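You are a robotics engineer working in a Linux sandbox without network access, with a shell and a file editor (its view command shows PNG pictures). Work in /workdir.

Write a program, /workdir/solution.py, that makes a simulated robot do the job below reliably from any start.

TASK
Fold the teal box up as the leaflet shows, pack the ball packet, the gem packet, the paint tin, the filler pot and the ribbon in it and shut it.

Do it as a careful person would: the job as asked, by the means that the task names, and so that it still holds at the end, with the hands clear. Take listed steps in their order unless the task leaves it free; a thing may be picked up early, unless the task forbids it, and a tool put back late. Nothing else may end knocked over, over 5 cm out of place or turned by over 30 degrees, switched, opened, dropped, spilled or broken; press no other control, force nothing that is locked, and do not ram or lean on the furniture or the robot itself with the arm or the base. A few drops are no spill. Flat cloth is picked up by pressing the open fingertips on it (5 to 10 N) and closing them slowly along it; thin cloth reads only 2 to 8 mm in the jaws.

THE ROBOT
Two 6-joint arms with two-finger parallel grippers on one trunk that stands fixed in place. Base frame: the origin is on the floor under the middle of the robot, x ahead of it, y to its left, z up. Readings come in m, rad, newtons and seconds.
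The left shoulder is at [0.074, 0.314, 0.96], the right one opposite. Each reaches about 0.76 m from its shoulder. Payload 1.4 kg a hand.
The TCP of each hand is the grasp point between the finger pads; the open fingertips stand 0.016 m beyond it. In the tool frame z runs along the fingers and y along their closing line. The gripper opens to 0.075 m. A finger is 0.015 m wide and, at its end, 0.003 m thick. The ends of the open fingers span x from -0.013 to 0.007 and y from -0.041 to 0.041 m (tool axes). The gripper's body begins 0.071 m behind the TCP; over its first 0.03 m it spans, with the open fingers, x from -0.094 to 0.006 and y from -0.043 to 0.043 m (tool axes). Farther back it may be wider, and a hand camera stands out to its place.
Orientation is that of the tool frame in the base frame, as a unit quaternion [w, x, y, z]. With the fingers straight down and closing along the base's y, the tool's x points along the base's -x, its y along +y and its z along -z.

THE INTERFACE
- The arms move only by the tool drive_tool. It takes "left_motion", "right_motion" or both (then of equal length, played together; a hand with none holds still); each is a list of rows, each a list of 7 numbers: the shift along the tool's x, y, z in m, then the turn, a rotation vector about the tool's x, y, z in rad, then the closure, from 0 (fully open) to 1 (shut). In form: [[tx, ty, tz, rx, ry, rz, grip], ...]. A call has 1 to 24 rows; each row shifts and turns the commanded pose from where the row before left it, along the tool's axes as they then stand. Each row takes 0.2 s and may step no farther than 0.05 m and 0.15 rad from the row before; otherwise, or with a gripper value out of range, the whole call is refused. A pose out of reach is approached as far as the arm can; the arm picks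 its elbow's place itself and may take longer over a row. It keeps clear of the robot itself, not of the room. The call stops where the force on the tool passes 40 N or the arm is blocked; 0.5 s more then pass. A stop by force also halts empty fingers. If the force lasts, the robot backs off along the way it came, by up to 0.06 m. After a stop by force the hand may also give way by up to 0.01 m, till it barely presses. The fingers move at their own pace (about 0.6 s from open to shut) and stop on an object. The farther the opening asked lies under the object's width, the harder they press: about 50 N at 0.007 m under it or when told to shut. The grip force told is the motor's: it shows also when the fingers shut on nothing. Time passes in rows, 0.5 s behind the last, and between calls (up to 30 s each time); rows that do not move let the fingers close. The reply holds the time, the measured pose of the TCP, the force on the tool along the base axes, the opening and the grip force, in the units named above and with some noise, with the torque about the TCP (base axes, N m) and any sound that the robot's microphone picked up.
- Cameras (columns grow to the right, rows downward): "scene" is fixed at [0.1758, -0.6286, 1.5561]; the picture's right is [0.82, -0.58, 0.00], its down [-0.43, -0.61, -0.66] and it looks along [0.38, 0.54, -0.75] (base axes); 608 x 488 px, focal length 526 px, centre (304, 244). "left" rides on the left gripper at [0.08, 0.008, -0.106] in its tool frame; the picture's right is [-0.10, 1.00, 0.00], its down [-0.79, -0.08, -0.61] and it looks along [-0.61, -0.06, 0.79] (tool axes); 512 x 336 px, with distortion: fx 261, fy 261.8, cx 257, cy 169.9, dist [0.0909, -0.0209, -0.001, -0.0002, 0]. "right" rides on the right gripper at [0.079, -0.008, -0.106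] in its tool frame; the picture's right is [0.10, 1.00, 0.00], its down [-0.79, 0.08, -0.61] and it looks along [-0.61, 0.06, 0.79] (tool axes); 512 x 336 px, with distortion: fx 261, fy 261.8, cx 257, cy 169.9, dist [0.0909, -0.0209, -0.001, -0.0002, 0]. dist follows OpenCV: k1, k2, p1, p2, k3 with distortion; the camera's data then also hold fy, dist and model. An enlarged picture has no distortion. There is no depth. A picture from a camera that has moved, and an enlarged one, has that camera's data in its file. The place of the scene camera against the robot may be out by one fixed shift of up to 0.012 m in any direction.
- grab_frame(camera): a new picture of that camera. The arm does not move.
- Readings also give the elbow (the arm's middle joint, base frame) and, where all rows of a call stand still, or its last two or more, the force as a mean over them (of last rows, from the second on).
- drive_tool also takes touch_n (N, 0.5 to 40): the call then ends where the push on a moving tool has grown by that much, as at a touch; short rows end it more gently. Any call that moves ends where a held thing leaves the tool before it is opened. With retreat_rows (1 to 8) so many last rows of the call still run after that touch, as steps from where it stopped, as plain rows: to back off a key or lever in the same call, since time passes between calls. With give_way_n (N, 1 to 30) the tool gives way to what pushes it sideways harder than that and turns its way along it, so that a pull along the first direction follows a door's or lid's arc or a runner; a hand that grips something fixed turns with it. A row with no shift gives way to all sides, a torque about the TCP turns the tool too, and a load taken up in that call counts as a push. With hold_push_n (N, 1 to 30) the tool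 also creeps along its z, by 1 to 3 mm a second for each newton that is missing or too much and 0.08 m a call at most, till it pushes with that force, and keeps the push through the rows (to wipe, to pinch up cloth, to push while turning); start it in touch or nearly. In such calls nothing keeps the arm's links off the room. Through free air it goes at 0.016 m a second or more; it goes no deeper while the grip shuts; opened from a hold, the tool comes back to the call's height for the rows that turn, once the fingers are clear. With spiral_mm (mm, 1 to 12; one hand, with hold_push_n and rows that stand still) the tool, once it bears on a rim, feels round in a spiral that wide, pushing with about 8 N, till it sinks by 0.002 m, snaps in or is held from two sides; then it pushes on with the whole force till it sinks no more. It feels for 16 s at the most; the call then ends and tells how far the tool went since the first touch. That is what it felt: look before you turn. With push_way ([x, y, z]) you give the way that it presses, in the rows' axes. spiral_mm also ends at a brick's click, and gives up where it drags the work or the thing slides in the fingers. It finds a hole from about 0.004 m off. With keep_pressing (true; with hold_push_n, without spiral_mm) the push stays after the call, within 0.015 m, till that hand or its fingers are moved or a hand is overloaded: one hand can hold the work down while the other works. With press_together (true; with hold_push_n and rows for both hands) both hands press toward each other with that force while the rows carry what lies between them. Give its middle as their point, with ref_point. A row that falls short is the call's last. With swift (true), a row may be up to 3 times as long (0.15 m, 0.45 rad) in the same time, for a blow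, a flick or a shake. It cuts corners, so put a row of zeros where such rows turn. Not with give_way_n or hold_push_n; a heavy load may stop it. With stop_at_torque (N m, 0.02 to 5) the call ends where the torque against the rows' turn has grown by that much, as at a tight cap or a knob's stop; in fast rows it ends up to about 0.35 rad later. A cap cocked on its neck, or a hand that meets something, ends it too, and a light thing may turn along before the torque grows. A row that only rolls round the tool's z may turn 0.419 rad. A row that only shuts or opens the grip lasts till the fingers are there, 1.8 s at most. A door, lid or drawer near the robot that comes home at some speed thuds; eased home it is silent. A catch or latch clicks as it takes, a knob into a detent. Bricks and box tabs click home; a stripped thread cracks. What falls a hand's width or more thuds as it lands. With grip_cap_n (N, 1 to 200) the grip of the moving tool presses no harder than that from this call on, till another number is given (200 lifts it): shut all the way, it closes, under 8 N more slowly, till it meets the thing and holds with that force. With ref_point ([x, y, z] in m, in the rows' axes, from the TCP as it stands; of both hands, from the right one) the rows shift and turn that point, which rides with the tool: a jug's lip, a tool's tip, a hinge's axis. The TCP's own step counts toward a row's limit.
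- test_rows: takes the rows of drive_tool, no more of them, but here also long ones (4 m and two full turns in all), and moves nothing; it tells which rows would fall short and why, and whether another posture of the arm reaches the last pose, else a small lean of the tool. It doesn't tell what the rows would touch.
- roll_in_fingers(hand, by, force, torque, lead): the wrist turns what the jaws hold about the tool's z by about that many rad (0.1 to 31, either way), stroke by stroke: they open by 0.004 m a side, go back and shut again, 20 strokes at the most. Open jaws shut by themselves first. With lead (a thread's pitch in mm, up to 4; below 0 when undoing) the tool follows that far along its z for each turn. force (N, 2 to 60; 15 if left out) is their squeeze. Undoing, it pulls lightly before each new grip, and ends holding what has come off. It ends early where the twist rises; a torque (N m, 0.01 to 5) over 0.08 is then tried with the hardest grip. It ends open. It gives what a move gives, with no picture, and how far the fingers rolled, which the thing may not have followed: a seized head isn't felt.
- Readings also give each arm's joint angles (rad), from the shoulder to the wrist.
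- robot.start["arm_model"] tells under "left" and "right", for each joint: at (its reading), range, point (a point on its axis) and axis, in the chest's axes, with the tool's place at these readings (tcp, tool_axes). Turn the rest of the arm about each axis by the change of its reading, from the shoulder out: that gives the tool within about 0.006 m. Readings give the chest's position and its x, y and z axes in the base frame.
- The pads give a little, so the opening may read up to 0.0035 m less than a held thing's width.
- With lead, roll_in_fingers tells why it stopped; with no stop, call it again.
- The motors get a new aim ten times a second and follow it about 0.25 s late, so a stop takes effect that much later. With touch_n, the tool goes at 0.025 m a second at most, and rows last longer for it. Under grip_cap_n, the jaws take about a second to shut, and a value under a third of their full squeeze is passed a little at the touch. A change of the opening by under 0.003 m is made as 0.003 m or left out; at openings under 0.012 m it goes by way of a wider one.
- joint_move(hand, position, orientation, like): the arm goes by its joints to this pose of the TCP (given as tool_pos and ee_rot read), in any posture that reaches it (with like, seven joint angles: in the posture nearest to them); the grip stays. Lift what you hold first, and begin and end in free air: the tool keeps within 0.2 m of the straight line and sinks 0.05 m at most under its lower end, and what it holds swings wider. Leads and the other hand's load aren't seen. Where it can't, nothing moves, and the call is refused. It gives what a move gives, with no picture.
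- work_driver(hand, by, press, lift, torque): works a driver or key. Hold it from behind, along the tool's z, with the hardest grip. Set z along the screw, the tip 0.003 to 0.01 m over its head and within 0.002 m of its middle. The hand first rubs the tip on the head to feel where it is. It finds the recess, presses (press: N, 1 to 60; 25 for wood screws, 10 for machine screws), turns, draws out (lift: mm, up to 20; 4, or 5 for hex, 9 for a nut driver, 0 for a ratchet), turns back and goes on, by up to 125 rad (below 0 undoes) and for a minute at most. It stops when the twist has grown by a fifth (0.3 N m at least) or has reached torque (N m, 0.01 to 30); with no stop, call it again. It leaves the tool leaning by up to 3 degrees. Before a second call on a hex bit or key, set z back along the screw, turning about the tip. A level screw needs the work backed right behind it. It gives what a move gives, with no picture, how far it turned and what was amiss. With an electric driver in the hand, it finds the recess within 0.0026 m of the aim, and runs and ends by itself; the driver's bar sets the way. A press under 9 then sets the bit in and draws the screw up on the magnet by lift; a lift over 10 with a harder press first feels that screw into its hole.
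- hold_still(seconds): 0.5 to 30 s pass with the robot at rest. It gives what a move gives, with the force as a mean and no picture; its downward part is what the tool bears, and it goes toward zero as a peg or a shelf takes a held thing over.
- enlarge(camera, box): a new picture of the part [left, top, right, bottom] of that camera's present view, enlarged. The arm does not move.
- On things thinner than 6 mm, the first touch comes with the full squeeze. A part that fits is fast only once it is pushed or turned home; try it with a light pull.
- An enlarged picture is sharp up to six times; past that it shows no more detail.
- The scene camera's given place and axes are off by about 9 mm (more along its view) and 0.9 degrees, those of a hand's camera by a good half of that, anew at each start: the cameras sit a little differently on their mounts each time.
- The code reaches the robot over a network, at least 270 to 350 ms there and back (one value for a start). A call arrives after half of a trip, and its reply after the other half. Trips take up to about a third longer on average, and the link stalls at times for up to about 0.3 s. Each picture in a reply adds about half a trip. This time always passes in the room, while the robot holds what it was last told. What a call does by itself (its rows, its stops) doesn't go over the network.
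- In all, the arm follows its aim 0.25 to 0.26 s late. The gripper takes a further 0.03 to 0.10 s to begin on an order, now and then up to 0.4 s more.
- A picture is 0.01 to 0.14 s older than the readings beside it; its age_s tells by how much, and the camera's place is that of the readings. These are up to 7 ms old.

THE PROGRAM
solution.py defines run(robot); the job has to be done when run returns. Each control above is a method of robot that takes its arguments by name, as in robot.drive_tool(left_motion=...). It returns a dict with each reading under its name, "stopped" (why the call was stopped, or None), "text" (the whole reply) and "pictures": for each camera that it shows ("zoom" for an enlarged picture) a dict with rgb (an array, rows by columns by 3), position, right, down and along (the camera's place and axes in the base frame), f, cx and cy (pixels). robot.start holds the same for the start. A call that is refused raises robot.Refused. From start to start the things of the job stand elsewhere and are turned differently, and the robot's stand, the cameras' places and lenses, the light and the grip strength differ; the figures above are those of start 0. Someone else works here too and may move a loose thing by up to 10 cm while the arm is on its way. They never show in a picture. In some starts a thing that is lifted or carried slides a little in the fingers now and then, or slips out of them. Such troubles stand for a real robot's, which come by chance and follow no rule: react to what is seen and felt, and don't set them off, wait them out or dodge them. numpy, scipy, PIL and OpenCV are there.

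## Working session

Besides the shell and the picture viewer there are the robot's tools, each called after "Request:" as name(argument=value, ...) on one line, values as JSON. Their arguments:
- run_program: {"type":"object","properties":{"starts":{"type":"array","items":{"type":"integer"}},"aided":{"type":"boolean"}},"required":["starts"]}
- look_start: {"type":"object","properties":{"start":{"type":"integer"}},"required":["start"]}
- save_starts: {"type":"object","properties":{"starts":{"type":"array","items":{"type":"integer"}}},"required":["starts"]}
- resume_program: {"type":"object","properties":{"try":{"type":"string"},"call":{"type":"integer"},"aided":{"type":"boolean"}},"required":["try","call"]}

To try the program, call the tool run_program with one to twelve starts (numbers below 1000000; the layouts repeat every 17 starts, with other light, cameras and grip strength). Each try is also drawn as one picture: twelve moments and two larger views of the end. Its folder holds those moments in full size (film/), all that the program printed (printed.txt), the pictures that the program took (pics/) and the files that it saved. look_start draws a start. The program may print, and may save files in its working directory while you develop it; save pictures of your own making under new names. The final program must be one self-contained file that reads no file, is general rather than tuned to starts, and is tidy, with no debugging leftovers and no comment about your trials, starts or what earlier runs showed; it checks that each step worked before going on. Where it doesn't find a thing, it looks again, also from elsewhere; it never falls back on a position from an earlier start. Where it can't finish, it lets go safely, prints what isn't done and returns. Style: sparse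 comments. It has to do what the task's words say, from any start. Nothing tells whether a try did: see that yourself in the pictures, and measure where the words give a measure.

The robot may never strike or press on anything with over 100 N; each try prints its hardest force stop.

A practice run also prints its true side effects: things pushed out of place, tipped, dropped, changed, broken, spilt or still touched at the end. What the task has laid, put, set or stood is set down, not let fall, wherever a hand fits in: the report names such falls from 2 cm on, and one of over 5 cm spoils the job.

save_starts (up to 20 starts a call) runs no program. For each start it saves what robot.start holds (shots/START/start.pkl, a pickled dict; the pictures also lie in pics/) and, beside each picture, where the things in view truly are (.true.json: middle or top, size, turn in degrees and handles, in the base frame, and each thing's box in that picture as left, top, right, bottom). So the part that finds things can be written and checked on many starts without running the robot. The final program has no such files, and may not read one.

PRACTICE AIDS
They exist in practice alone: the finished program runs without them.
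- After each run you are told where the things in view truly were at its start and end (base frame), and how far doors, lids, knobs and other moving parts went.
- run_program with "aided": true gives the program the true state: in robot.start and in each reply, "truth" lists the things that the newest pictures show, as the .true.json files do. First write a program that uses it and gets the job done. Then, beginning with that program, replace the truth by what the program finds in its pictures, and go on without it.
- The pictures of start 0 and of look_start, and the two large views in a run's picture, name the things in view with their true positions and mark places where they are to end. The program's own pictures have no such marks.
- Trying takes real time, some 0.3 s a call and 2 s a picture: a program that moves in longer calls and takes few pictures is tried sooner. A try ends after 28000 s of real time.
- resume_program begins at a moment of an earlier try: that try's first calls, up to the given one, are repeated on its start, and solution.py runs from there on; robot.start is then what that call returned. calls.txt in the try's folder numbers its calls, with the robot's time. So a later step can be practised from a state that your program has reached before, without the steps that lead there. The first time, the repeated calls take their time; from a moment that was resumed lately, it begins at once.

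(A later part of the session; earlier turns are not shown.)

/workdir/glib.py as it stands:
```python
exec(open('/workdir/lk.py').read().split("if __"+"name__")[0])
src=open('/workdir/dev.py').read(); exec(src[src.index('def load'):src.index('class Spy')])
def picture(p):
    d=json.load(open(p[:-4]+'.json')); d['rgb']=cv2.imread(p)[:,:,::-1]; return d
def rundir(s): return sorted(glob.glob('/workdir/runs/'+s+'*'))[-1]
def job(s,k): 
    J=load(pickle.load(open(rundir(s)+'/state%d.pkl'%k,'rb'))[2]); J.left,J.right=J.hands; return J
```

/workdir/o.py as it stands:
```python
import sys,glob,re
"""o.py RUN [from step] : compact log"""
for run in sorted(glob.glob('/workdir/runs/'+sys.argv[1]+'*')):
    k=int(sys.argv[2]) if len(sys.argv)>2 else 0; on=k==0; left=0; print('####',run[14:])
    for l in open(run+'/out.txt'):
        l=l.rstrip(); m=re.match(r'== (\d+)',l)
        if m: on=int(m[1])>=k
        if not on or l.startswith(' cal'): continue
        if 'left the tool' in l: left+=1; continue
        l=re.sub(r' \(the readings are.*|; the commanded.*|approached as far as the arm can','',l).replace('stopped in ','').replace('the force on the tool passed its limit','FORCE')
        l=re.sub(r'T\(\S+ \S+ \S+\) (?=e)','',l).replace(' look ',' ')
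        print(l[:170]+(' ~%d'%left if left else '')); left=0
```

```bash
cd /workdir && cat src/g_build.py src/c_see.py
```

```text
def tipped(angle):
    return about(PANELS["back"][1] - Z * CARD / 2, X * angle * RAD)


class Builder(Folder):
    """Folds the box step by step."""

    HOLD = [["near"], [-0.03], (30, 20), (-Y, Y)]
    TRAY = {"front": 89.5, "top": 80, "inner": 99, "far": 89, "near": 89, "far front ear": 89.5, "near front ear": 89.5}

    def sides(self):
        for _ in range(3):
            flat = [side for side in ("far", "near") if self.box.fold[side] < 55]
            if len(flat) < 2:
                support = 0.09 if "near" in flat else 0.07 if flat else 0.045
                self.bring(self.flat_spot(support), [side for side in SIDES if side not in flat])
            if flat:
                self.crease(*self.side_site(flat), 60)
        # a far wall that leans out would hold its ear up in the inner wall's way
        for side, least, wanted in (("near", 64, 68), ("far", 68, 82)):
            if self.box.fold[side] < wanted:
                self.crease(*self.side_site([side]), least, wanted)

    def gauge_left(self):
        self.park(self.right)
        self.study(self.left, 0.002)

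    def astride(self, point, tilt, width=0.0, finger=0, lean=0):
        """A hand whose jaws close along the box's y, pointing back by tilt; finger 1 is the front one, -1 the other."""
        z = rot(-X * tilt * RAD) @ [np.sin(lean * RAD), 0, -np.cos(lean * RAD)]
        return self.box.pose @ tool(z, -X, np.array(point), TIP + Y * finger * width / 2 + X * 0.0005 * lean)

    def pin(self, x):
        """The left hand pins the blank's front end to the table."""
        def pose(height):
            return self.astride([x, 0.182, CARD + height], 41)

        self.hover(self.left, lambda: backed(pose(0.02), 0.1), 0)
        self.move(self.left, pose(0.008), settle=1)
        self.move(self.left, pose(-0.004), speed=0.03)
        self.move(self.left, pose(0), force=-12 * Z)
        say('pinned', (apply(inv(self.box.pose) @ self.left.pose, TIP) * 1e3))

    def unpin(self):
        self.move(self.left, self.left.want)
        self.move(self.left, backed(raised(self.left.want, 0.02), 0.1))

    def ear(self, name, least, goal):
        """Takes an ear by its faces from above and twists it in."""
        side = PANELS[name][0]
        s, e = SIDES[side], PANELS[name][2][0]

        def pose(angle, tilt, upright=87):
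            grip = tool([-s * np.cos(tilt * RAD), -e * np.sin(tilt * RAD), 0], Y * e * s, np.array([s * 0.1135, e * 0.1305, 0]))
            return self.box.folded({side: upright, name: angle}).frames[name] @ grip

        def entry(lead, tilt):
            angle = self.box.fold[name]
            return frame(pose(angle + lead, tilt)[:3, :3], pose(angle, tilt, self.box.fold[side])[:3, 3])

        def key_poses(how):
            return [backed(entry(*how), 0.06), entry(*how)] + [pose(angle, how[1]) for angle in (60, 105, goal)]

        for _ in range(4):
            lead, tilt = self.right.easiest(list(itertools.product((0, 12, 22, 30), (0, 10, 20))), key_poses)
            self.hover(self.right, lambda: backed(entry(lead, tilt), 0.06), 0.04)
            if self.box.fold[name] > least:
                return
            self.move(self.right, entry(lead, tilt), settle=1)
            self.unsure = {side: (55, 100), name: (0, 125)}
            self.grip(self.right, 0.015)
            self.seize()
            self.turn(lambda angle: pose(angle, tilt), self.box.fold[name] + lead, goal, 88)
            self.let_go(0.026, 0.07)
            self.see(self.right)
            if self.box.fold[name] > least:
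                return
        raise Trouble(f"the {name} doesn't stay in")

    def ears(self):
        self.bring(self.flat_spot())
        pinned = None
        for name, pin in (("far back ear", -0.055), ("near back ear", -0.055), ("far front ear", -0.055), ("near front ear", 0.055)):
            least, goal = (66, 132) if "front" in name else (76, 149)
            if self.box.fold[name] > least:
                continue
            if pin != pinned:
                if pinned:
                    self.aside()
                    self.unpin()
                self.pin(pin)
                pinned = pin
            self.ear(name, least, goal)
        if pinned:
            self.unpin()

    def aside(self):
        self.go(self.right, tool([0.25, 0, -1], -X, apply(self.box.pose, [-0.03, -0.12, 0.13])))

    def front(self):
        """The right hand lifts the blank's front end for the left to get under it and push the wall up."""
        def wedge(y, z):
            return self.astride([-0.01, y, z], 52)

        for _ in range(3):
            if self.box.fold["front"] > 35:
                return
            self.bring(self.flat_spot())
            self.take_side(self.HOLD, self.box.pose @ tipped(10), lying(*self.tray_spot()))
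            self.carry(tipped(10))
            self.go(self.left, wedge(0.23, 0.11), 0)
            self.move(self.left, wedge(0.215, 0.024), settle=1)
            self.move(self.left, wedge(0.168, 0.022), speed=0.05)
            self.carry(np.eye(4))
            self.unsure = {"front": (0, 75), "top": (0, 15)}
            arc = [(25, 0.078), (35, 0.07), (50, 0.06), (65, 0.048), (80, 0.042), (86, 0.04)]
            self.move(self.left, [wedge(0.09 + r * np.cos(a * RAD), r * np.sin(a * RAD)) for a, r in arc], speed=0.06, settle=1)
            self.move(self.right, self.right.want, force=4 * Y)
            self.move(self.left, self.left.want, force=-4 * Y)
            self.wait(6)
            self.move(self.right, self.right.want)
            self.move(self.left, [wedge(0.125, 0.045), wedge(0.19, 0.06), wedge(0.22, 0.13)], speed=0.08)
            self.park(self.left)
            self.let_go()
            self.see(self.right)
        raise Trouble("the front wall doesn't stay up")

    def top(self):
        """Takes the inner wall and the narrow top strip by their faces, so that only the strip's own crease can give."""
        hand, depth, press = self.right, 0.142, 2 * Y - 6 * Z

        def pose(front, top):
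            point = np.array([0.0004 * lean - 0.014, depth + 0.01 * np.sin(lean * RAD), 0])
            grip = tool([np.sin(lean * RAD), -np.cos(lean * RAD), 0], -X, point)
            return self.box.folded({"front": front, "top": top}).frames["top"] @ grip

        def path(*corners):
            return [pose(*angles) for a, b in zip(corners, corners[1:]) for angles in np.linspace(a, b, 7)[1:]]

        def overhang():
            return 0.06 * np.sin((slope - self.box.fold["front"] - self.box.fold["top"]) * RAD)

        def entry(distance):
            return pose(self.box.fold["front"], slope - self.box.fold["front"]) @ frame(None, [0, overhang() / 2, -distance])

        for _ in range(4):
            if self.box.fold["top"] > 42:
                return
            self.bring(self.flat_spot())
            least = max(60, self.box.fold["front"] + self.box.fold["top"])
            for lean, slope in sorted(itertools.product((0, 10, 20, 30), least + np.arange(0, 40, 10)),
                                      key=lambda way: way[0] + 1.5 * way[1]):
                if min(hand.ease(entry(0.075)), hand.ease(entry(0))) > 0.07:
                    break
            self.hover(hand, lambda: entry(0.075), OPENING)
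            start = self.box.fold["front"], slope - self.box.fold["front"]
            self.unsure = {"front": (10, 75), "top": (0, 90)}
            self.move(hand, entry(0), min(OPENING, abs(overhang()) + 0.024), settle=2)
            self.move(hand, pose(*start), 0.008, speed=0.015, settle=1)
            self.seize()
            self.move(hand, path(start, (26, min(slope - 26, 70)), (27, 76)), force=press, speed=0.06)
            say('top', lean, slope, hand.pose[2, 3] - hand.want[2, 3])
            # a hand that stays high has the front wall in its grip too
            if hand.pose[2, 3] > hand.want[2, 3] + 0.018:
                self.move(hand, path((27, 76), start), speed=0.08)
                depth += 0.003
            else:
                self.move(hand, path((27, 76), (25, 105)), force=press, speed=0.08)
                self.wait(7)
                self.move(hand, path((25, 105), (35, 58)), speed=0.08)
            self.let_go(0.04, 0.085)
            self.see(hand)
        raise Trouble("the wall's top doesn't stay bent")

    def clamp(self, height, width, tilt=0):
        """The left hand astride the front wall, with its front finger on the wall's outer face."""
        def pose(lean, height, width, tilt=0):
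            return self.astride([-0.01, 0.088, height], tilt, width, 1, lean)

        def key_poses(lean):
            return [pose(lean, 0.09, OPENING), (pose(lean, 0.02, 0.01), -30 * Z)]

        self.lean = self.left.easiest((0, 8, 14, 20), key_poses)
        return pose(self.lean, height, width, tilt)

    def roll_over(self):
        """One finger of the left hand stands the front wall up, the other folds the inner wall down behind it."""
        hand, before = self.left, self.box

        def push(front, height, tilt, width):
            wall = Box(np.eye(4), {"front": front}).frames["front"]
            return self.astride(apply(wall, [-0.01, 0.0865 + height / 1000, -CARD / 2]), tilt, width / 1000, 1, self.lean)

        down = self.clamp(0.02, 0.038, 4)
        width = np.interp(sum(before.fold[name] for name in ("front", "top", "inner")), (100, 160), (0.04, 0.062))
        point = apply(inv(before.pose) @ before.frames["inner"], [-0.01, 0.1845, -0.015 - CARD / 2])
        start = self.astride(point, 72 - 800 * width, width, -1, self.lean)
        self.go(hand, frame(None, [0, 0.02, 0.05]) @ start, width)
        self.move(hand, start, settle=1)
        self.box, self.unsure = before.folded(self.TRAY), {"front": (20, 95)}
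        self.rivals = [(before.fold, {"front": (20, 95), "top": (30, 130)})]
        self.move(self.right, self.right.want, force=2 * Y)
        for *way, forward, press in ((50, 45, 58, 56, 0, 0), (65, 42, 52, 56, 2, 0), (80, 41, 46, 55, 3, 0), (89, 41, 40, 55, 4, 0),
                                     (89, 42, 28, 56, 4, 0), (89, 42, 18, 56, 3, 0), (89, 38, 14, 55, 2, 3),
                                     (89, 30, 12, 50, 1, 6), (89, 25, 8, 44, 0, 7)):
            if way[0] > before.fold["front"]:
                self.move(hand, push(*way), way[-1] / 1000, -forward * Y - press * Z, speed=0.04)
                say('roll', way, (apply(inv(self.box.pose) @ hand.pose, TIP) - apply(inv(self.box.pose) @ hand.want, TIP)) * 1e3)
        self.move(self.right, self.right.want)
        # the front ears stand in the way till the inner wall has wedged them back
        for press in (7, 14, 21):
            if apply(hand.pose, TIP)[2] > TABLE + 0.027:
                self.move(hand, down, 0.038, -press * Z, speed=0.03)
                say('down', press, apply(hand.pose, TIP)[2])

    def lock_tabs(self):
        """Clamps the inner wall to the front wall and drags it down until its tabs click into their slots."""
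        hand = self.left
        self.move(hand, self.clamp(0.02, 0.04), 0.04, speed=0.03, settle=2)
        for width in (0.033, 0.026, 0.02, 0.014, 0.009, 0.005):
            self.move(hand, [self.clamp(0.02, width)] * 2, width, speed=0.03)
        self.wait(3)
        for squeeze, press in ((13, 26), (18, 32), (10, 26), (24, 36)):
            if not self.locked:
                self.move(hand, self.clamp(0.022, 0.012), 0.016, settle=1)
                self.grip(hand, 0, cap=squeeze)
                say('closed', hand.opening, hand.squeeze)
                self.move(hand, [self.clamp(0.02, 0.008)] * 4, 0, -press * Z, cap=squeeze)
                say('dragged', squeeze, press)
                self.move(hand, hand.want, 0, -8 * Z, cap=squeeze)
        self.move(hand, hand.want, 0.04, hand.force)
        self.move(hand, [self.clamp(0.02, 0.055), self.clamp(0.1, 0.055)], OPENING)

    def tray(self):
        for last in (False, False, True):
            if not self.locked:
                self.see(self.right)
                if not self.lies_at(self.tray_spot(), 0.03):
                    self.bring(self.flat_spot())
                if self.box.fold["front"] < 80 < self.box.fold["inner"]:
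                    self.box, self.unsure = self.box.folded({"top": 55}), {"inner": (0, 100)}
                self.take_side(self.HOLD, lying(*self.tray_spot()))
                self.slide(self.tray_spot())
                if self.box.fold["front"] < 80:
                    self.roll_over()
                else:
                    self.go(self.left, self.clamp(0.1, 0.055), OPENING)
                self.lock_tabs()
            if self.locked:
                self.box, self.unsure, self.rivals = self.box.folded(self.TRAY), {}, []
            self.park(self.left)
            if self.held:
                self.carry(np.eye(4))
                self.let_go()
            self.see(self.right)
            if self.locked or last and self.clicks and self.box.fold["front"] > 86:
                return
        raise Trouble("the tabs don't click")

    def back(self):
        """Tips the tray over its back edge, so that the table folds the back wall."""
        for _ in range(3):
            if self.box.fold["back"] > 12:
                return
            self.bring(self.tray_spot())
            self.take_side([["near"], [-0.03], [-25], [-Y]])
            most = self.right.easiest(range(88, 66, -4), lambda angle: [self.box.pose @ tipped(angle) @ self.held[0]], 0.02)
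            tilts = [tipped(angle) for angle in np.linspace(0, most, 13)]
            self.unsure = {"back": (0, 45)}
            self.carry(*tilts, speed=0.1)
            self.carry(*tilts[::-1], speed=0.1)
            self.let_go()
            self.see(self.right)
        raise Trouble("the back wall doesn't stay up")

    def hold_tray(self):
        """The left hand takes the front wall and holds the tray down."""
        self.hover(self.left, lambda: self.clamp(0.1, 0.05), OPENING)
        self.move(self.left, self.clamp(0.035, 0.03), 0.05, speed=0.08, settle=1)
        self.move(self.left, self.clamp(0.035, 0.009), 0.03, speed=0.05, settle=1)
        self.grip(self.left, 0.004)
        if not 0.005 < self.left.opening < 0.014:
            raise Trouble("the front wall isn't in the fingers")
        self.move(self.left, self.left.want, force=-7 * Z)

    def release_tray(self):
        self.move(self.left, self.left.want)
        self.move(self.left, [self.clamp(0.035, 0.03), self.clamp(0.1, 0.04)], 0.05)

    def wings(self):
        self.bring(self.tray_spot(0.082), leeway=0.007)
        self.park(self.right)
        self.hold_tray()
        for wing in ("near wing", "far wing"):
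            if self.box.fold[wing] < 84:
                self.crease(wing, (-0.235, -Y, 157), 84, 88)
        if self.box.fold["flap"] < 55:
            self.crease("flap", (-0.015, -X, 118), 55)
        self.release_tray()


class View:
    """A picture freed of its lens's distortion; read is where the camera was read to be, pose where it is."""

    def __init__(self, picture):
        u, _, vt = np.linalg.svd(np.column_stack([picture["right"], picture["down"], picture["along"]]))
        self.read = self.pose = frame(u @ vt, picture["position"])
        self.f = np.array([picture["f"], picture.get("fy", picture["f"])])
        self.centre = np.array([picture["cx"], picture["cy"]]) - 0.5
        K = np.array([[self.f[0], 0, self.centre[0]], [0, self.f[1], self.centre[1]], [0, 0, 1]])
        rgb = np.asarray(picture["rgb"], np.float32)
        self.size = np.array(rgb.shape[1::-1])
        maps = cv2.initUndistortRectifyMap(K, np.array(picture.get("dist", np.zeros(5)), float), None, K,
                                           rgb.shape[1::-1], cv2.CV_32FC1)
        self.valid = cv2.erode(cv2.remap(np.ones(rgb.shape[:2], np.float32), *maps, cv2.INTER_NEAREST),
                               np.ones((5, 5)), borderValue=0)
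        self.rgb = cv2.GaussianBlur(cv2.remap(rgb, *maps, cv2.INTER_CUBIC).clip(0, 255), (0, 0), 0.6)
        self.teal = tealness(self.rgb)

    def odds(self):
        """At half size: 1 where card shows, -1 on wood, a little below 0 where anything else may hide the card."""
        card = np.float32(self.teal > 0.18)
        odds = np.where(colours(self.rgb)["wood"], -1, -0.3) * (1 - cv2.dilate(card, np.ones((5, 5))))
        odds = (odds + card) * self.valid
        return cv2.resize(odds, None, fx=0.5, fy=0.5, interpolation=cv2.INTER_AREA)

    def shape(self, box):
        """Where the box would show, at half size."""
        mask = np.zeros(self.odds.shape, np.uint8)
        for T, corners in zip(box.frames.values(), HULLS):
            uv = self.project(apply(T, corners))
            uv = uv[uv[:, 0] != -1e3]
            if len(uv):
                cv2.fillConvexPoly(mask, cv2.convexHull(np.int32(8 * uv - 4)), 1, shift=4)
        return mask

    def agreement(self, box):
        return self.odds[self.shape(box) > 0].sum()

    def hide(self, parts):
        """Leaves out the grey things that lie within these convex hulls."""
        within = np.zeros_like(self.valid)
        for points in parts:
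            cv2.fillConvexPoly(within, cv2.convexHull(np.int32(self.project(points))), 1)
        grey = np.float32((self.teal < 0.15) & ~colours(self.rgb)["wood"]) * cv2.dilate(within, np.ones((7, 7)))
        self.valid *= 1 - cv2.dilate(cv2.erode(grey, np.ones((4, 4))), np.ones((9, 9)))

    @property
    def eye(self):
        return self.pose[:3, 3]

    def project(self, points):
        c = apply(inv(self.pose), points)
        return np.where(c[..., 2:] > 0.02, c[..., :2] / np.maximum(c[..., 2:], 0.02) * self.f + self.centre, -1e3)

    def rays(self, uv):
        n = (uv - self.centre) / self.f
        return np.concatenate([n, np.ones_like(n[..., :1])], -1) @ self.pose[:3, :3].T

    def holds(self, uv):
        return sample(self.valid, uv) > 0.99

    def gradient(self, points, normal):
        """How a shift of each point moves its picture along the normal (px per m)."""
        c = apply(inv(self.pose), points)
        n = normal * self.f
        return np.c_[n, -(n * c[:, :2]).sum(1) / c[:, 2]] / c[:, 2:] @ self.pose[:3, :3].T


def sample(image, uv):
    if uv.size == 0:
        return np.zeros(uv.shape[:-1] + image.shape[2:], np.float32)
    grid = uv.astype(np.float32).reshape(len(uv), -1, 2)
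    return cv2.remap(image, grid, None, cv2.INTER_LINEAR).reshape(uv.shape[:-1] + image.shape[2:])


def tealness(rgb):
    """About 0.3 or more on the card, near 0 on grey, below 0 on wood."""
    r, g, b = np.moveaxis(rgb, -1, 0)
    return (np.minimum(g, b + 0.25 * g) - r) / (g + 12)


def colours(rgb):
    r, g, b = np.moveaxis(rgb / (rgb.max(-1, keepdims=True) + 5), -1, 0)
    magenta, warm = (r - g > 0.04) & (b - g + 0.4 * (r - g) > 0.06), (r > 0.9 * g) & (g - b > 0.13)
    yellow = warm & (2 * g - r - b > 0.22)
    return {"purple": magenta & (b > r), "pink": magenta & (b <= r), "yellow": yellow, "wood": warm & ~yellow,
            "white": ~magenta & (np.ptp([r, g, b], axis=0) < np.where(r > b, 0.24, 0.18))}


class Rim:
    """The points of the card's edges where a view should pass from teal to something else."""

    def __init__(self, box, view, panels=NAMES, width=1.0):
        chosen = np.isin(RIM_PANEL, [NAMES.index(n) for n in panels])
        panel = RIM_PANEL[chosen]
        F = np.array(list(box.frames.values()))[panel]
        at = np.einsum("nij,nj->ni", F[:, :3, :3], RIM_AT[chosen]) + F[:, :3, 3]
        uv = view.project(at)
        along = view.project(at + 0.001 * np.einsum("nij,nj->ni", F[:, :3, :3], RIM_WAY[chosen])) - uv
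        length = np.linalg.norm(along, axis=1)
        keep = view.holds(uv) & (length > 0.1)
        panel, at, uv = panel[keep], at[keep], uv[keep]
        normal = along[keep, ::-1] * [1, -1] / length[keep, None]
        steps = np.array([-2.5 * width, -0.3, 0.3, 1.8 * width])
        steps = np.r_[steps, -steps[[3, 0]]]
        depth, teal = box.hit(view.eye, view.rays(uv + normal * steps[:, None, None]).reshape(-1, 3))
        depth, teal = depth.reshape(6, -1), teal.reshape(6, -1)
        bare = depth[1:3].min(0) > (at - view.eye) @ view.pose[:3, 2] - 0.005
        falls = teal[0] & teal[1] & ~teal[2] & ~teal[3]
        rises = teal[5] & teal[2] & ~teal[1] & ~teal[4]
        keep = bare & (falls | rises)
        self.panel, self.at, self.uv = panel[keep], at[keep], uv[keep]
        self.normal = (normal * np.where(falls, 1, -1)[:, None])[keep]

    def score(self, view):
        inner, outer = (sample(view.teal, self.uv + k * self.normal) for k in (-2.5, 1.3))
        return np.where(np.abs(inner) < 0.1, -0.02, np.clip(inner.clip(None, 0.45) - outer, 0, 0.3) - 0.12).sum()

    def offsets(self, view, reach):
        """How far along its normal each point's nearest edge lies; nan where there is none."""
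        steps = np.arange(-reach - 3, reach + 3.1, 0.5)
        uv = self.uv[:, None] + self.normal[:, None] * steps[:, None]
        rgb = sample(view.rgb, uv)
        green, teal = rgb[..., 1] - rgb[..., 0], tealness(rgb)
        drop = green[:, 3:-7] - green[:, 7:-3]
        before, peak, after = drop[:, :-2], drop[:, 1:-1], drop[:, 2:]
        inner, outer = teal[:, 2:-10], np.minimum(teal[:, 9:-3], teal[:, 11:-1])
        good = (peak >= before) & (peak > after) & (peak > 3) & (inner > 0.16) & (outer < 0.65 * inner - 0.02)
        good &= view.holds(uv[:, 6:-6])
        place = steps[6:-6] + 0.25 * (before - after) / np.minimum(before - 2 * peak + after, -1e-3)
        place = np.where(good, place, np.inf)
        best = place[np.arange(len(place)), np.abs(place).argmin(1)]
        return np.where(np.isfinite(best), best, np.nan)


LYING = np.array([0.03, 0.03, 0.002, 0.008, 0.008, 0.2])
LOOSE = np.array([0.05, 0.05, 0.05, 0.2, 0.2, 0.2])


class Fit:
    """The box fitted to the edges in a view; slack tells how many degrees each crease may be off."""

    def __init__(self, box, view, slack=None, play=LYING, reaches=(12, 8, 5, 3, 2, 2), panels=NAMES):
        spread = np.r_[play, [(slack or {}).get(n, 1.0) * RAD for n in CREASES]]
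        total = np.zeros(len(spread))
        self.box, self.count, self.share, self.merit = box, 0, 0.0, -np.inf
        for reach in reaches:
            rim = Rim(box, view, panels)
            off = rim.offsets(view, reach)
            found = np.isfinite(off)
            if found.sum() < 20:
                return
            at, g, off = rim.at[found], view.gradient(rim.at[found], rim.normal[found]), off[found]
            hinges = [(apply(box.frames[n], PANELS[n][1]), box.frames[n][:3, :3] @ PANELS[n][2]) for n in CREASES]
            swing = np.column_stack([np.cross(at - point, g) @ axis for point, axis in hinges])
            J = np.c_[g, np.cross(at - box.pose[:3, 3], g), swing * SWINGS[rim.panel[found]]]
            scale, step = max(0.5, reach / 4), np.zeros(len(spread))
            for _ in range(5):
                weight = 0.3 / scale ** 2 / (1 + ((off - J @ step) / scale) ** 2) ** 2
                info = J.T @ (J * weight[:, None]) + np.diag(spread ** -2)
                step = np.linalg.solve(info, J.T @ (weight * off) - total / spread ** 2)
            total += step
            pose = frame(rot(step[3:6]) @ box.pose[:3, :3], box.pose[:3, 3] + step[:3])
            box = Box(pose, {n: box.fold[n] + turn / RAD for n, turn in zip(CREASES, step[6:])})
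        met = np.zeros(len(found), bool)
        met[found] = np.abs(off - J @ step) < 1.2
        shown = met | (np.abs(sample(view.teal, rim.uv - 2.5 * rim.normal)) > 0.1)
        self.box, self.count, self.share = box, met.sum(), met.sum() / shown.sum()
        self.merit = self.count * self.share + 0.02 * view.agreement(box)
        self.covariance = np.linalg.inv(info)
        self.doubt = np.sqrt(np.diag(self.covariance))
        self.panel, self.met = rim.panel[shown], met[shown]

    @property
    def good(self):
        return self.count > (40 if self.share > 0.85 else 60) and self.share > 0.6 and self.doubt[:2].max() < 0.003

    def shows(self, crease):
        """Whether the edges that swing on this crease are where the fit has them, and settle its angle."""
        met = self.met[SWINGS[self.panel, CREASES.index(crease)]]
        return met.sum() >= 6 and met.mean() > 0.5 and self.doubt[6 + CREASES.index(crease)] < 3 * RAD


def swung(box, view, unsure):
    """The box with these creases at the angles in their ranges that suit the view best: by its shape, and by its edges."""
    def folded(angles):
        return box.folded(dict(zip(unsure, angles)))

    search = differential_evolution(lambda angles: -view.agreement(folded(angles)), list(unsure.values()),
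                                    maxiter=5 * len(unsure), popsize=12, tol=0, seed=0, polish=False)
    shaped = edged = folded(search.x)
    for i, (crease, (low, high)) in enumerate(unsure.items()):
        panels = [n for n in NAMES if crease in lineage(n) and not set(list(unsure)[i + 1:]) & set(lineage(n))]
        boxes = [edged.folded({crease: angle}) for angle in np.arange(low, high + 1, 1.5)]
        shapes = 0.01 * np.array([view.agreement(b) for b in boxes])
        edged = max(((shape + Rim(b, view, panels).score(view), b) for shape, b in zip(shapes, boxes)
                     if shape > shapes.max() - 3), key=lambda option: option[0])[1]
    return shaped, edged


def guesses(box, view, span, turn, count=5):
    """Poses on the table near the box's own at which its outline suits the view."""
    step = max(0.006, span / 14)
    zoom = view.f[0] / np.linalg.norm(view.eye - box.pose[:3, 3])
    rim = Rim(box, view, width=5 * zoom / 500)
    if len(rim.at) < 20:
        return []
    pick = np.linspace(0, len(rim.at) - 1, 120).astype(int)
    at, across = rim.at[pick], view.rays(rim.normal[pick] + view.centre) - view.pose[:3, 2]
    across *= 0.8 * step / np.linalg.norm(across, axis=1)[:, None]
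    teal = cv2.GaussianBlur((view.teal.clip(0.05, 0.3) - 0.05) * view.valid, (0, 0), 0.5 * step * zoom)
    shifts = np.array([(x, y, 0) for x in np.arange(-span, span + 1e-6, step) for y in np.arange(-span, span + 1e-6, step)])
    scored = []
    for yaw in np.arange(-turn, turn + 1e-6, step / 0.2):
        T = about(box.pose[:3, 3], Z * yaw)
        inner, outer = (view.project(apply(T, at + k * across) + shifts[:, None]) for k in (-1, 1))
        score = ((sample(teal, inner) - sample(teal, outer)) * view.holds(outer)).sum(1)
        scored += [(score[i], frame(None, shifts[i]) @ T @ box.pose) for i in np.argsort(-score)[:3]]
    poses = []
    for _, pose in sorted(scored, key=lambda s: -s[0]):
        if all(gap(pose, p)[0] > 2.5 * step or gap(pose, p)[1] > 12 * step for p in poses):
            poses.append(pose)
    return poses[:count]


def find_box(box, view, unsure=None, play=LYING, span=0.13, turn=0.6, reaches=(12, 8, 5, 3, 2, 2)):
    """Fits the box near where it was, else farther off; unsure gives the range of creases that have moved."""
    unsure = unsure or {}
    settled = [n for n in NAMES if not set(lineage(n)) & set(unsure)]
    slack = {n: 2 for n in CREASES if abs(box.fold[n]) > 5} | dict.fromkeys(unsure, 8)

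    def attempt(pose):
        fit = Fit(box.moved(pose), view, slack, play, reaches, settled)
        if not unsure:
            return fit
        found = swung(fit.box if fit.count > 30 else box.moved(pose), view, unsure)
        return max((Fit(b.moved(lying(*b.spot)), view, slack, play, (6, 4, 3, 2, 2)) for b in found), key=lambda f: f.merit)

    fits = [attempt(box.pose)]
    for reach, swing in ((0.03, 0.15), (span, turn)):
        if fits[0].good and fits[0].share > 0.7:
            break
        fits += [attempt(pose) for pose in guesses(box, view, reach, swing, 3)]
        fits.sort(key=lambda f: -f.merit)
    return fits[0]
```

```bash
cd /workdir && cat dev.py mk.py sub.py /tmp/it3.py; python3 o.py 084_start73 9 | tail -60
```

```text
# ---- dev harness
import pickle, io, contextlib, traceback, base64, zlib, time, sys
np.set_printoptions(suppress=True, linewidth=200, precision=1)
TN={'right side':'near','left side':'far','right front ear':'near front ear','left front ear':'far front ear','right back ear':'near back ear','left back ear':'far back ear','front wall':'front','wall top':'top','inner wall':'inner','back wall':'back','lid':'lid','lid flap':'flap','right lid wing':'near wing','left lid wing':'far wing'}
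def short(n): return ''.join(w[0] for w in n.split()) if ' ' in n else n
def dump(o):
    if isinstance(o,(Hand,Chain,Box,Ground,Rig)) or type(o).__name__ in('Item',): return ('OBJ',type(o).__name__,{k:dump(v) for k,v in o.__dict__.items() if k not in('robot','left','right')})
    if isinstance(o,list): return [dump(x) for x in o]
    if isinstance(o,dict): return {k:dump(v) for k,v in o.items()}
    return o
def load(o):
    if isinstance(o,tuple) and len(o)==3 and isinstance(o[0],str) and o[0]=='OBJ':
        c=globals()[o[1]]; x=c.__new__(c); x.__dict__.update({k:load(v) for k,v in o[2].items()}); return x
    if isinstance(o,list): return [load(x) for x in o]
    if isinstance(o,dict): return {k:load(v) for k,v in o.items()}
    return o
class Spy:
    def __init__(s,robot,n=0): s.r=robot; s.start=robot.start; s.Refused=robot.Refused; s.n=n; s.T={}; s.now={}; s.calls=[]; s.pic=None; s.t=0; s.upd(robot.start)
    def upd(s,r):
        if 'truth' in r: s.now={t['name']:t for t in r['truth']}; s.T.update(s.now)
        s.t=r.get('t',s.t)
    def folds(s): return {TN[k[9:]]:t['now'] for k,t in s.now.items() if k[9:] in TN}
    def __getattr__(s,name):
        def call(**kw):
            assert s.t<LIMIT,'time limit'; s.n+=1; r=getattr(s.r,name)(**kw); s.upd(r)
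            if r.get('pictures'): s.pic=r['pictures']
            odd=[l for l in r.get('text','').split('\n') if l.startswith(('stopped','heard')) or 'out of reach' in l]
            if odd: print('  ! #%d'%s.n,' | '.join(odd).replace('; the commanded pose is now the measured one','')[:220])
            s.calls.append((s.n,name,kw,{k:v for k,v in r.items() if k not in('pictures','text')}))
            return r
        return call
def state(spy,box=None):
    b=spy.T.get('teal box'); out=''
    if b:
        out='T(%.3f %.3f %.0f%s)'%(*b['centre'][:2],b['yaw']%360-180,' tilt%d'%b['tilt'] if b['tilt'] else '')
        if box: out+=' e(%.0f %.0f %.1f z%.1f)'%((box.spot[0]-b['centre'][0])*1e3,(box.spot[1]-b['centre'][1])*1e3,box.spot[2]/RAD-(b['yaw']%360-180),(box.pose[2,3]-TABLE-CARD/2)*1e3)
    F=spy.folds()
    for n in CREASES:
        t=F.get(n); m=box.fold[n] if box else None
        if box is None:
            if t is not None and abs(t)>3: out+=' %s %.0f'%(short(n),t)
        elif (t is not None and abs(t-m)>3) or n in state.watch: out+=' %s %.0f/%s'%(short(n),m,'%.0f'%t if t is not None else '?')
    return out
state.watch=()
LOOKS=[]; _find=find_box
def find_box(box,view,unsure=None,*a,**kw):
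    t0=time.process_time(); fit=_find(box,view,unsure,*a,**kw); spy=JOB.robot; state.watch=tuple(unsure or ())
    cam=list(spy.pic)[0]; ok=fit.good and all(fit.shows(c) for c in unsure or ())
    if VERBOSE>1 or not ok or unsure: print(' look #%d %s n%d %.2f%s'%(spy.n,cam[0],fit.count,fit.share,'' if ok else ' BAD' if not fit.good else ' UNSHOWN'),state(spy,fit.box))
    pic=dict(spy.pic[cam]); pic['rgb']=cv2.imencode('.png',np.asarray(pic['rgb'],'u1'))[1]
    LOOKS.append(dict(n=spy.n,cam=cam,pic=pic,pose=view.pose,box=(box.pose,box.fold),unsure=unsure,a=a,kw=kw,fit=(fit.box.pose,fit.box.fold,fit.count,fit.share,ok),truth=dict(spy.now),T=dict(spy.T)))
    return fit
def say(*a):
    print('  #%d'%JOB.robot.n,*[round(x,4) if isinstance(x,float) else x for x in a],re.sub(r' (front 90|near 89|far 89|nfe 90|ffe 90|near 90|far 90)','',state(JOB.robot)))
_cal=Hand.calibrate
def cal(self,s,spot,lee):
    r=_cal(self,s,spot,lee)
    if len(s)>4: print(' cal',self.name,len(s),'miss',r[1]*1e3,'dq',self.errors[:6]/RAD,'base',self.errors[6:9]*1e3,'cam',self.errors[9:12]*1e3)
    return r
Hand.calibrate=cal
def traced(cls,*names):
    for n in names:
        def f(self,*a,_f=getattr(cls,n),_n=n,**k):
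            r=_f(self,*a,**k); say(_n); return r
        setattr(cls,n,f)
traced(Builder,'lock_tabs'); traced(Closer,'prop')
def rel(spy,name):
    b=spy.T.get('teal box'); t=spy.now.get(name)
    if not b or not t: return ''
    p=rot(-Z*(b['yaw']-180)*RAD)@(np.array(t['centre'])-b['centre'])
    return 'true in box (%.0f %.0f %.0f) yaw %.0f tilt %d'%(*p*1e3,(t['yaw']-b['yaw']+90)%180-90,t['tilt'])
_spot=Packer.spot_item; ITEMLOOKS=[]
def spot_item(self,item,view,near,span):
    ok=_spot(self,item,view,near,span); spy=self.robot; t=spy.now.get(item.name)
    if not ok: print('  #%d no %s (span %.2f)'%(spy.n,item.name,span)) if span<.1 or item.pose is not None else 0
    elif item.name in self.seats: print('  #%d %s %.2f seat'%(spy.n,item.name,item.score),(self.seats[item.name][:2,3]*1e3).round(),rel(spy,item.name))
    elif span<.1 or t and np.linalg.norm(item.pose[:2,3]-t['centre'][:2])>.03: print('  #%d %s %.2f z%.0f'%(spy.n,item.name,item.score,item.pose[2,3]*1e3-740),((item.pose[:2,3]-t['centre'][:2])*1e3).round() if t else item.pose[:2,3]*1e3)
    return ok
Packer.spot_item=spot_item
_tr=Packer.transfer
def transfer(self,item):
    _tr(self,item); print('  planned',item.name,(apply(inv(self.box.pose),item.pose[:3,3])[:2]*1e3).round())
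Packer.transfer=transfer
LIMIT=3000
VERBOSE=1; RESUME=[]; UNTIL=99; HOOK=None
def run(robot):
    global JOB
    with open('out.txt','w') as o, contextlib.redirect_stdout(o):
        try:
            if RESUME:
                C=[pickle.loads(zlib.decompress(base64.b64decode(r))) for r in RESUME]; C=[(n,k,load(d)) for n,k,d in C]
                n,k,JOB=min(C,key=lambda c:sum(np.linalg.norm(h.read[:3,3]-robot.start[h.name+'_tool_pos']) for h in c[2].hands)); JOB.robot=Spy(robot,n); JOB.left,JOB.right=JOB.hands; JOB.__dict__.setdefault('rivals',[]); JOB.__dict__.setdefault('home',None)
            else: k=0; JOB=Job(Spy(robot))
            spy=JOB.robot; steps=JOB.steps()
            if HOOK: HOOK(JOB)
            for i in range(k,min(UNTIL,len(steps))):
                print('==',i,steps[i][0],'#%d t=%.0f'%(spy.n,spy.t)); ok=JOB.attempt(*steps[i])
                if i==0: print('edge',JOB.ground.edge,np.round(JOB.flat_spot(),3).tolist(),np.round(JOB.tray_spot(),3).tolist())
                if not ok: print('GAVE UP'); break
                pickle.dump((spy.n,i+1,dump(JOB)),open('state%d.pkl'%(i+1),'wb'))
            else:
                if UNTIL>len(steps): JOB.withdraw()
            print('== end #%d t=%.0f'%(spy.n,spy.t),state(spy))
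        except Exception: traceback.print_exc(file=o)
        pickle.dump(LOOKS,open('looks.pkl','wb')); pickle.dump(JOB.robot.calls,open('calls.pkl','wb'))
#!/usr/bin/env python3
"""mk.py [-r run state] [-u until] [-v level] [extra.py]: dev build; mk.py final: plain build"""
import sys,glob,base64,zlib,pickle,py_compile
a=sys.argv[1:]; s=''.join(open(f).read() for f in sorted(glob.glob('/workdir/src/*.py')))
if a!=['final']:
    s+=open('/workdir/dev.py').read()
    while a:
        k=a.pop(0)
        if k=='-r':
            pre=a.pop(0); st=a.pop(0)
            for run in sorted(glob.glob('/workdir/runs/'+pre+'*')):
                if not glob.glob(run+'/state%s.pkl'%st): continue
                b=open(run+'/state%s.pkl'%st,'rb').read()
                s+='RESUME.append(%r)\n'%base64.b64encode(zlib.compress(b)).decode(); print('resume',run,'call',pickle.loads(b)[0])
        elif k=='-u': s+='UNTIL=%s\n'%a.pop(0)
        elif k=='-v': s+='VERBOSE=%s\n'%a.pop(0)
        else: s+=open(k).read()
open('/workdir/solution.py','w').write(s); py_compile.compile('/workdir/solution.py',doraise=True)
def sub(f,a,b):
    f='/workdir/'+(f if '.' in f else [x for x in __import__('glob').glob('src/'+f+'_*',root_dir='/workdir')][0])
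    s=open(f).read(); assert s.count(a)>=1,(f,a); open(f,'w').write(s.replace(a,b))
exec(open('/tmp/it.py').read().split("if __"+"name__")[0])
_m=cv2.matchTemplate; IM=[]
def mt(a,b,c): IM.append(a); return _m(a,b,c)
cv2.matchTemplate=mt; T=[]
for a in sys.argv[1:]:
    tag,n,name=a.split(':'); n=int(n); J,at,m=replay('0'+tag.replace('_','_start')); item=[i for i in J.items if i.name.startswith(name)][0]
    v,Tr=at(n); c=np.array(Tr[item.name]['centre'])+np.r_[J.box.pose[:2,3]-Tr['teal box']['centre'][:2],0]; IM.clear()
    M=item.matches(v,J.box,frame(None,[*c[:2],BOARD]),.04); im=IM[:2]
    print(a,[(round(float(s),2),item.shade(v,p),((p[:2,3]-c[:2])*1e3).round().tolist(),round(float(item.matches(v,J.box,frame(None,[*p[:2,3],J.box.pose[2,3]+CARD/2]),.014)[0][0]),2)) for s,p in M if s>.3])
    T+=[overlay(v,None,1)[:250,80:430],cv2.resize(np.dstack([(im[0]+1)*127,(im[0]+1)*127,im[1]*255]).astype('u1'),(250,250),interpolation=0)]
sheet(T,4)
  planned filler pot [ 18. 259.]
  #1223 filler pot 1.00 z8 [20. -5.]
  #1225 filler pot 1.00 z8 [21. -5.]
  #1229 close filler pot 0.9732 [-1. -1.] T(0.382 -0.046 -4) top 86 inner 94 flap 68 nw 94
 #1236 l n131 0.83 UNSHOWN e(16 -8 -0.0 z-0.3) top 80/86 inner 99/94 nbe 92/87 fbe 87/87
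 #1238 l n136 0.87 BAD e(18 -24 0.1 z-0.2) top 80/86 inner 99/94 nbe 98/87 fbe 90/87
 #1240 l n153 0.86 UNSHOWN e(17 -7 -0.0 z-0.4) top 80/86 inner 99/94 nbe 88/87 fbe 67/87
 #1242 l n196 0.87 UNSHOWN e(18 -6 -0.2 z0.5) top 80/86 inner 99/94 nbe 87/87 fbe 73/87
 #1244 l n294 0.86 UNSHOWN e(18 -8 0.0 z1.9) top 80/86 inner 99/94 nbe 97/87 fbe 60/87
 #1246 l n255 0.89 UNSHOWN e(20 -6 0.2 z0.6) top 80/86 inner 99/94 nbe 85/87 fbe 86/87
 #1248 l n190 0.88 UNSHOWN e(17 -7 -0.0 z-0.2) top 80/86 inner 99/94 nbe 100/87 fbe 92/87
 #1249 s n227 0.83 UNSHOWN e(16 -1 -0.1 z-2.6) top 80/86 inner 99/94 nbe 73/87 fbe 73/87
 #1251 l n133 0.90 BAD e(16 -13 -0.2 z0.0) top 80/86 inner 99/94 nbe 100/87 fbe 56/87
 #1253 l n154 0.91 UNSHOWN e(17 -7 -0.0 z-0.4) top 80/86 inner 99/94 nbe 88/87 fbe 65/87
 #1255 l n201 0.87 UNSHOWN e(18 -6 -0.2 z0.6) top 80/86 inner 99/94 nbe 87/87 fbe 73/87
 #1257 l n295 0.87 UNSHOWN e(18 -7 0.1 z2.0) top 80/86 inner 99/94 nbe 99/87 fbe 54/87
 #1259 l n252 0.87 UNSHOWN e(20 -6 0.2 z1.0) top 80/86 inner 99/94 nbe 85/87 fbe 87/87
 #1261 l n195 0.92 UNSHOWN e(17 -6 0.0 z0.1) top 80/86 inner 99/94 nbe 98/87 fbe 93/87
 #1262 s n228 0.84 UNSHOWN e(16 -0 -0.1 z-2.6) top 80/86 inner 99/94 nbe 73/87 fbe 73/87
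Trouble with the filler pot: the box can't be made out
  planned filler pot [ 23. 260.]
  #1274 filler pot 1.00 z8 [19. -5.]
  #1276 filler pot 1.00 z8 [20. -5.]
  #1280 close filler pot 0.9706 [-1. -2.] T(0.382 -0.046 -4) top 86 inner 94 flap 68 nw 94
 #1287 l n131 0.83 UNSHOWN e(16 -8 -0.0 z-0.3) top 80/86 inner 99/94 nbe 93/87 fbe 87/87
 #1289 l n139 0.89 BAD e(18 -18 0.1 z0.0) top 80/86 inner 99/94 nbe 82/87 fbe 65/87
 #1291 l n158 0.82 UNSHOWN e(17 -8 -0.0 z-0.1) top 80/86 inner 99/94 nbe 89/87 fbe 89/87
 #1293 l n213 0.93 UNSHOWN e(18 -6 -0.2 z0.3) top 80/86 inner 99/94 nbe 87/87 fbe 70/87
 #1295 l n293 0.86 UNSHOWN e(19 -8 -0.0 z1.5) top 80/86 inner 99/94 nbe 72/87 fbe 62/87
Traceback (most recent call last):
  File "solution.py", line 2186, in run
    print('==',i,steps[i][0],'#%d t=%.0f'%(spy.n,spy.t)); ok=JOB.attempt(*steps[i])
                                                             ~~~~~~~~~~~^^^^^^^^^^^
  File "solution.py", line 2073, in attempt
    step()
    ~~~~^^
  File "solution.py", line 1849, in pack
    self.transfer(item)
    ~~~~~~~~~~~~~^^^^^^
  File "solution.py", line 2171, in transfer
    _tr(self,item); print('  planned',item.name,(apply(inv(self.box.pose),item.pose[:3,3])[:2]*1e3).round())
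    ~~~^^^^^^^^^^^
  File "solution.py", line 1813, in transfer
    self.hover(hand, lambda: hand.lifted(self.plan_place(item, hold, across), 0.072), 0, TABLE + 0.08)
    ~~~~~~~~~~^^^^^^^^^^^^^^^^^^^^^^^^^^^^^^^^^^^^^^^^^^^^^^^^^^^^^^^^^^^^^^^^^^^^^^^^^^^^^^^^^^^^^^^^
  File "solution.py", line 947, in hover
    self.search(hand)
    ~~~~~~~~~~~^^^^^^
  File "solution.py", line 925, in search
    if self.look(hand):
       ~~~~~~~~~^^^^^^
  File "solution.py", line 898, in look
    view = self.view(hand)
  File "solution.py", line 702, in view
    view = View(self.robot.grab_frame(camera=hand.name)["pictures"][hand.name])
                ~~~~~~~~~~~~~~~~~~~~~^^^^^^^^^^^^^^^^^^
  File "solution.py", line 2114, in call
    assert s.t<LIMIT,'time limit'; s.n+=1; r=getattr(s.r,name)(**kw); s.upd(r)
           ^^^^^^^^^
AssertionError: time limit
```

```bash
cd /workdir && python3 o.py 084_start73 9 | head -48 | cut -c1-200; python3 /tmp/it3.py 84_73:637:paint 84_73:703:paint
```

```text
#### 084_start73
== 9 packing #555 t=1193
  #563 ball packet 0.99 z8 [20. -5.]
  #567 close ball packet 0.8267 [0. 0.] T(0.373 -0.041 0) top 81 inner 98 flap 68 nw 94
  planned ball packet [38. 26.]
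  #587 ball packet 1.00 seat [37. 27.] true in box (37 28 12) yaw 0 tilt 0
  #590 gem packet 0.98 z8 [20. -5.]
  #593 close gem packet 0.9777 [-1.  0.] T(0.373 -0.041 0) top 81 inner 98 flap 68 nw 94
  planned gem packet [-42.  -4.]
  #613 gem packet 1.00 seat [-43.  -3.] true in box (-43 -4 11) yaw 1 tilt 0
  #616 paint tin 1.00 z8 [19. -6.]
  #620 close paint tin 0.8 [ 1. -5.] T(0.373 -0.041 0) top 81 inner 98 flap 68
Trouble with the paint tin: it has slipped ~1
  planned paint tin [-30.  41.]
  #635 no paint tin (span 0.04)
  #637 paint tin 0.66 seat [-25.  53.] true in box (-24 52 12) yaw -54 tilt 0
  #639 paint tin 0.83 seat [-18.  50.] true in box (-24 52 12) yaw -54 tilt 0
  #641 no paint tin (span 0.03)
  #643 paint tin 0.66 seat [-24.  54.] true in box (-24 52 12) yaw -54 tilt 0
  #645 paint tin 0.83 seat [-20.  50.] true in box (-24 52 12) yaw -54 tilt 0
  #647 paint tin 0.71 seat [-22.  48.] true in box (-24 52 12) yaw -54 tilt 0
  #651 close paint tin 0.5061 [-2. -2.] T(0.374 -0.041 0) top 84 inner 95 nbe 87 ffe 91 fbe 87
  #654 paint tin 0.68 seat [-23.  46.] true in box (-23 52 12) yaw -54 tilt 0
  #658 close paint tin 0.3768 [ 0. -2.] T(0.374 -0.043 0) top 86 inner 94 nbe 87 fbe 87
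 #665 l n132 0.96 UNSHOWN e(17 -8 0.2 z0.8) top 80/86 inner 99/94 nbe 97/87 fbe 90/87
 #667 l n139 0.91 UNSHOWN e(18 -15 0.2 z-0.1) top 80/86 inner 99/94 nbe 100/87 fbe 56/87
 #669 l n135 0.94 UNSHOWN e(18 -7 0.2 z-0.7) top 80/86 inner 99/94 nbe 88/87 fbe 99/87
 #671 l n193 0.93 UNSHOWN e(18 -9 0.3 z0.9) top 80/86 inner 99/94 nbe 91/87 fbe 59/87
 #673 l n291 0.93 UNSHOWN e(19 -7 0.1 z1.2) top 80/86 inner 99/94 nbe 101/87 nw 90/94 fbe 96/87
 #675 l n240 0.90 UNSHOWN e(20 -6 0.4 z0.7) top 80/86 inner 99/94 nbe 80/87 fbe 98/87
 #677 l n184 0.96 UNSHOWN e(18 -7 0.2 z-0.1) top 80/86 inner 99/94 nbe 100/87 fbe 50/87
 #678 s n227 0.83 UNSHOWN e(16 -1 0.2 z-2.1) top 80/86 inner 99/94 nbe 73/87 fbe 73/87
 #680 l n137 0.94 UNSHOWN e(17 -15 -0.1 z-0.1) top 80/86 inner 99/94 nbe 100/87 fbe 72/87
 #682 l n137 0.96 UNSHOWN e(18 -7 0.2 z-0.4) top 80/86 inner 99/94 nbe 88/87 fbe 100/87
 #684 l n189 0.92 UNSHOWN e(19 -9 0.3 z1.0) top 80/86 inner 99/94 nbe 91/87 fbe 50/87
 #686 l n293 0.94 UNSHOWN e(19 -8 0.2 z1.7) top 80/86 inner 99/94 nbe 96/87 fbe 69/87
 #688 l n240 0.89 UNSHOWN e(21 -6 0.4 z0.5) top 80/86 inner 99/94 nbe 73/87 fbe 96/87
 #690 l n179 0.93 UNSHOWN e(18 -7 0.1 z0.2) top 80/86 inner 99/94 nbe 78/87 fbe 87/87
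 #691 s n227 0.82 UNSHOWN e(16 -1 0.2 z-2.0) top 80/86 inner 99/94 nbe 73/87 fbe 73/87
Trouble with the paint tin: the box can't be made out
  planned paint tin [-21.  36.]
 #702 l n146 0.92 UNSHOWN e(18 -8 -0.1 z-0.5) top 80/86 inner 99/94 nbe 94/87 fbe 89/87
  #703 paint tin 0.74 seat [33. 13.] true in box (-25 49 12) yaw -49 tilt 0
  #705 no paint tin (span 0.03)
  #707 paint tin 0.67 seat [-23.  44.] true in box (-25 49 12) yaw -49 tilt 0
  #709 paint tin 0.66 seat [-22.  35.] true in box (-25 49 12) yaw -49 tilt 0
  #712 paint tin 0.94 seat [-19.  43.] true in box (-25 49 12) yaw -49 tilt 0
  #714 paint tin 0.68 seat [-17.  39.] true in box (-25 49 12) yaw -49 tilt 0
84_73:637:paint [(0.68, 'white', [-3.0, 8.0], 0.66), (0.4, 'white', [40.0, -12.0], 0.57), (0.31, 'white', [-40.0, 20.0], 0.34)]
84_73:703:paint [(0.55, 'white', [3.0, 0.0], 0.54), (0.36, 'white', [40.0, -22.0], 0.74)]Traceback (most recent call last):
  File "/workdir/o.py", line 12, in <module>
    print(l[:170]+(' ~%d'%left if left else '')); left=0
    ~~~~~^^^^^^^^^^^^^^^^^^^^^^^^^^^^^^^^^^^^^^^
BrokenPipeError: [Errno 32] Broken pipe
```

View /workdir/pics/t.png

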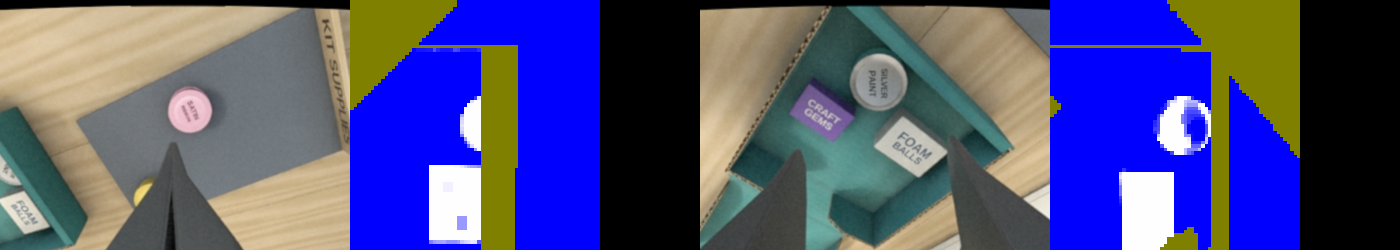

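```bash
cd /workdir && cat /tmp/reg.py; cat /tmp/it.py; ls runs | tail -30
```

```text
exec(open('/tmp/it.py').read().split("if __"+"name__")[0])
from multiprocessing import Pool
cv2.setNumThreads(1)
D,CASES=pickle.load(open('/tmp/col.pkl','rb')); step=int(sys.argv[1]); span=float(sys.argv[2])
vis={(t,n,k) for t,n,k,_ in D}
def one(tag):
    J,at,m=replay(tag); out=[]; k=0
    for t,n,off,T in CASES:
        if t!=tag: continue
        v=None
        for item in J.items:
            if (t,n,item.name) not in vis: continue
            k+=1
            if k%step: continue
            if v is None: v,_=at(n)
            c=np.array(T[item.name]['centre'])+off
            pts=apply(frame(rot(Z*T[item.name]['yaw']*RAD),c+Z*item.size[2]/2),item.outline()); uv=v.project(pts)
            if not (v.holds(uv)&(J.box.hit(v.eye,pts-v.eye)[0]>.97)).mean()>.9: continue
            item.pose=None; ok=J.spot_item(item,v,c,span)
            out.append((t,n,item.name,ok,item.score if ok else 0,np.linalg.norm(item.pose[:2,3]-c[:2]) if ok else 0,np.linalg.norm(v.eye-c),c[2]<.755))
    return out
with Pool(2) as p: R=sum(p.map(one,sorted({c[0] for c in CASES}),1),[])
pickle.dump(R,open('/tmp/reg.pkl','wb'))
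for name in sorted({r[2] for r in R}):
    A=[r for r in R if r[2]==name]
    print(name,len(A),'miss',sum(not r[3] for r in A),'scores',np.percentile([r[4] for r in A if r[3]],[1,5,50]).round(2).tolist(),'far off',[(r[0][1:3]+'_'+r[0][9:],r[1],round(r[5]*1e3)) for r in A if r[5]>.02])
    print('   ',' '.join('%s_%s#%d%s(%d)'%(r[0][1:3],r[0][9:],r[1],'b'*int(r[7]),r[6]*1e3) for r in A if not r[3]))
exec(open('/workdir/glib.py').read())
def replay(tag):
    run=rundir(tag); calls=pickle.load(open(run+'/calls.pkl','rb')); J=job(tag,9); L=looks(tag)
    g=[n for n,name,kw,r in calls if name=='grab_frame']
    P=sorted([p for p in glob.glob(run+'/pics/*.png') if not os.path.basename(p).startswith('000')],key=lambda p:int(os.path.basename(p).split('_')[0])); m=dict(zip(g,P))
    def at(n):
        class R:
            def grab_frame(s,camera): return {'pictures':{camera:picture(m[n])}}
        J.robot=R(); r=[c[3] for c in calls if c[0]<n and 'left_tool_pos' in c[3]][-1]; J.left.note(r)
        l=[l for l in L if l['n']<=n and l['fit'][4] and l['cam']!='scene'][-1]; J.box=Box(*l['fit'][:2])
        truth={t['name']:t for c in calls if c[0]<=n for t in c[3].get('truth',[])}
        return J.view(J.left),truth
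    return J,at,m
if __name__=='__main__':
    J,at,m=replay(sys.argv[1]); item=[i for i in J.items if i.name.startswith(sys.argv[2])][0]
    for n in map(int,sys.argv[3].split(',')):
        v,T=at(n); c=np.array(T[item.name]['centre'])
        for span in (.04,.15):
            for sc,pose in item.matches(v,J.box,frame(None,[*c[:2],BOARD]),span):
                pts=[apply(pose, item.outline() * share + Z * item.size[2] * level) for share in (0.2, 0.4, 0.6, 0.8) for level in (1, 0.6, 0.2)]
                rgb=sample(v.rgb, v.project(np.array(pts))); M=colours(rgb)
                if sc>.4: print(n,span,round(sc,2),((pose[:2,3]-c[:2])*1e3).round(),item.shade(v,pose),{k:round(x.mean(),2) for k,x in M.items()},np.median(rgb.reshape(-1,3),0))
079_start54
079_start55
079_start56
080_start17
080_start48
080_start54
080_start57
080_start58
080_start59
080_start60
080_start61
080_start62
080_start64
080_start67
080_start69
081_start62
082_start62
083_start62
084_start70
084_start71
084_start72
084_start73
084_start74
084_start77
084_start79
084_start80
084_start82
084_start83
084_start84
084_start85
```

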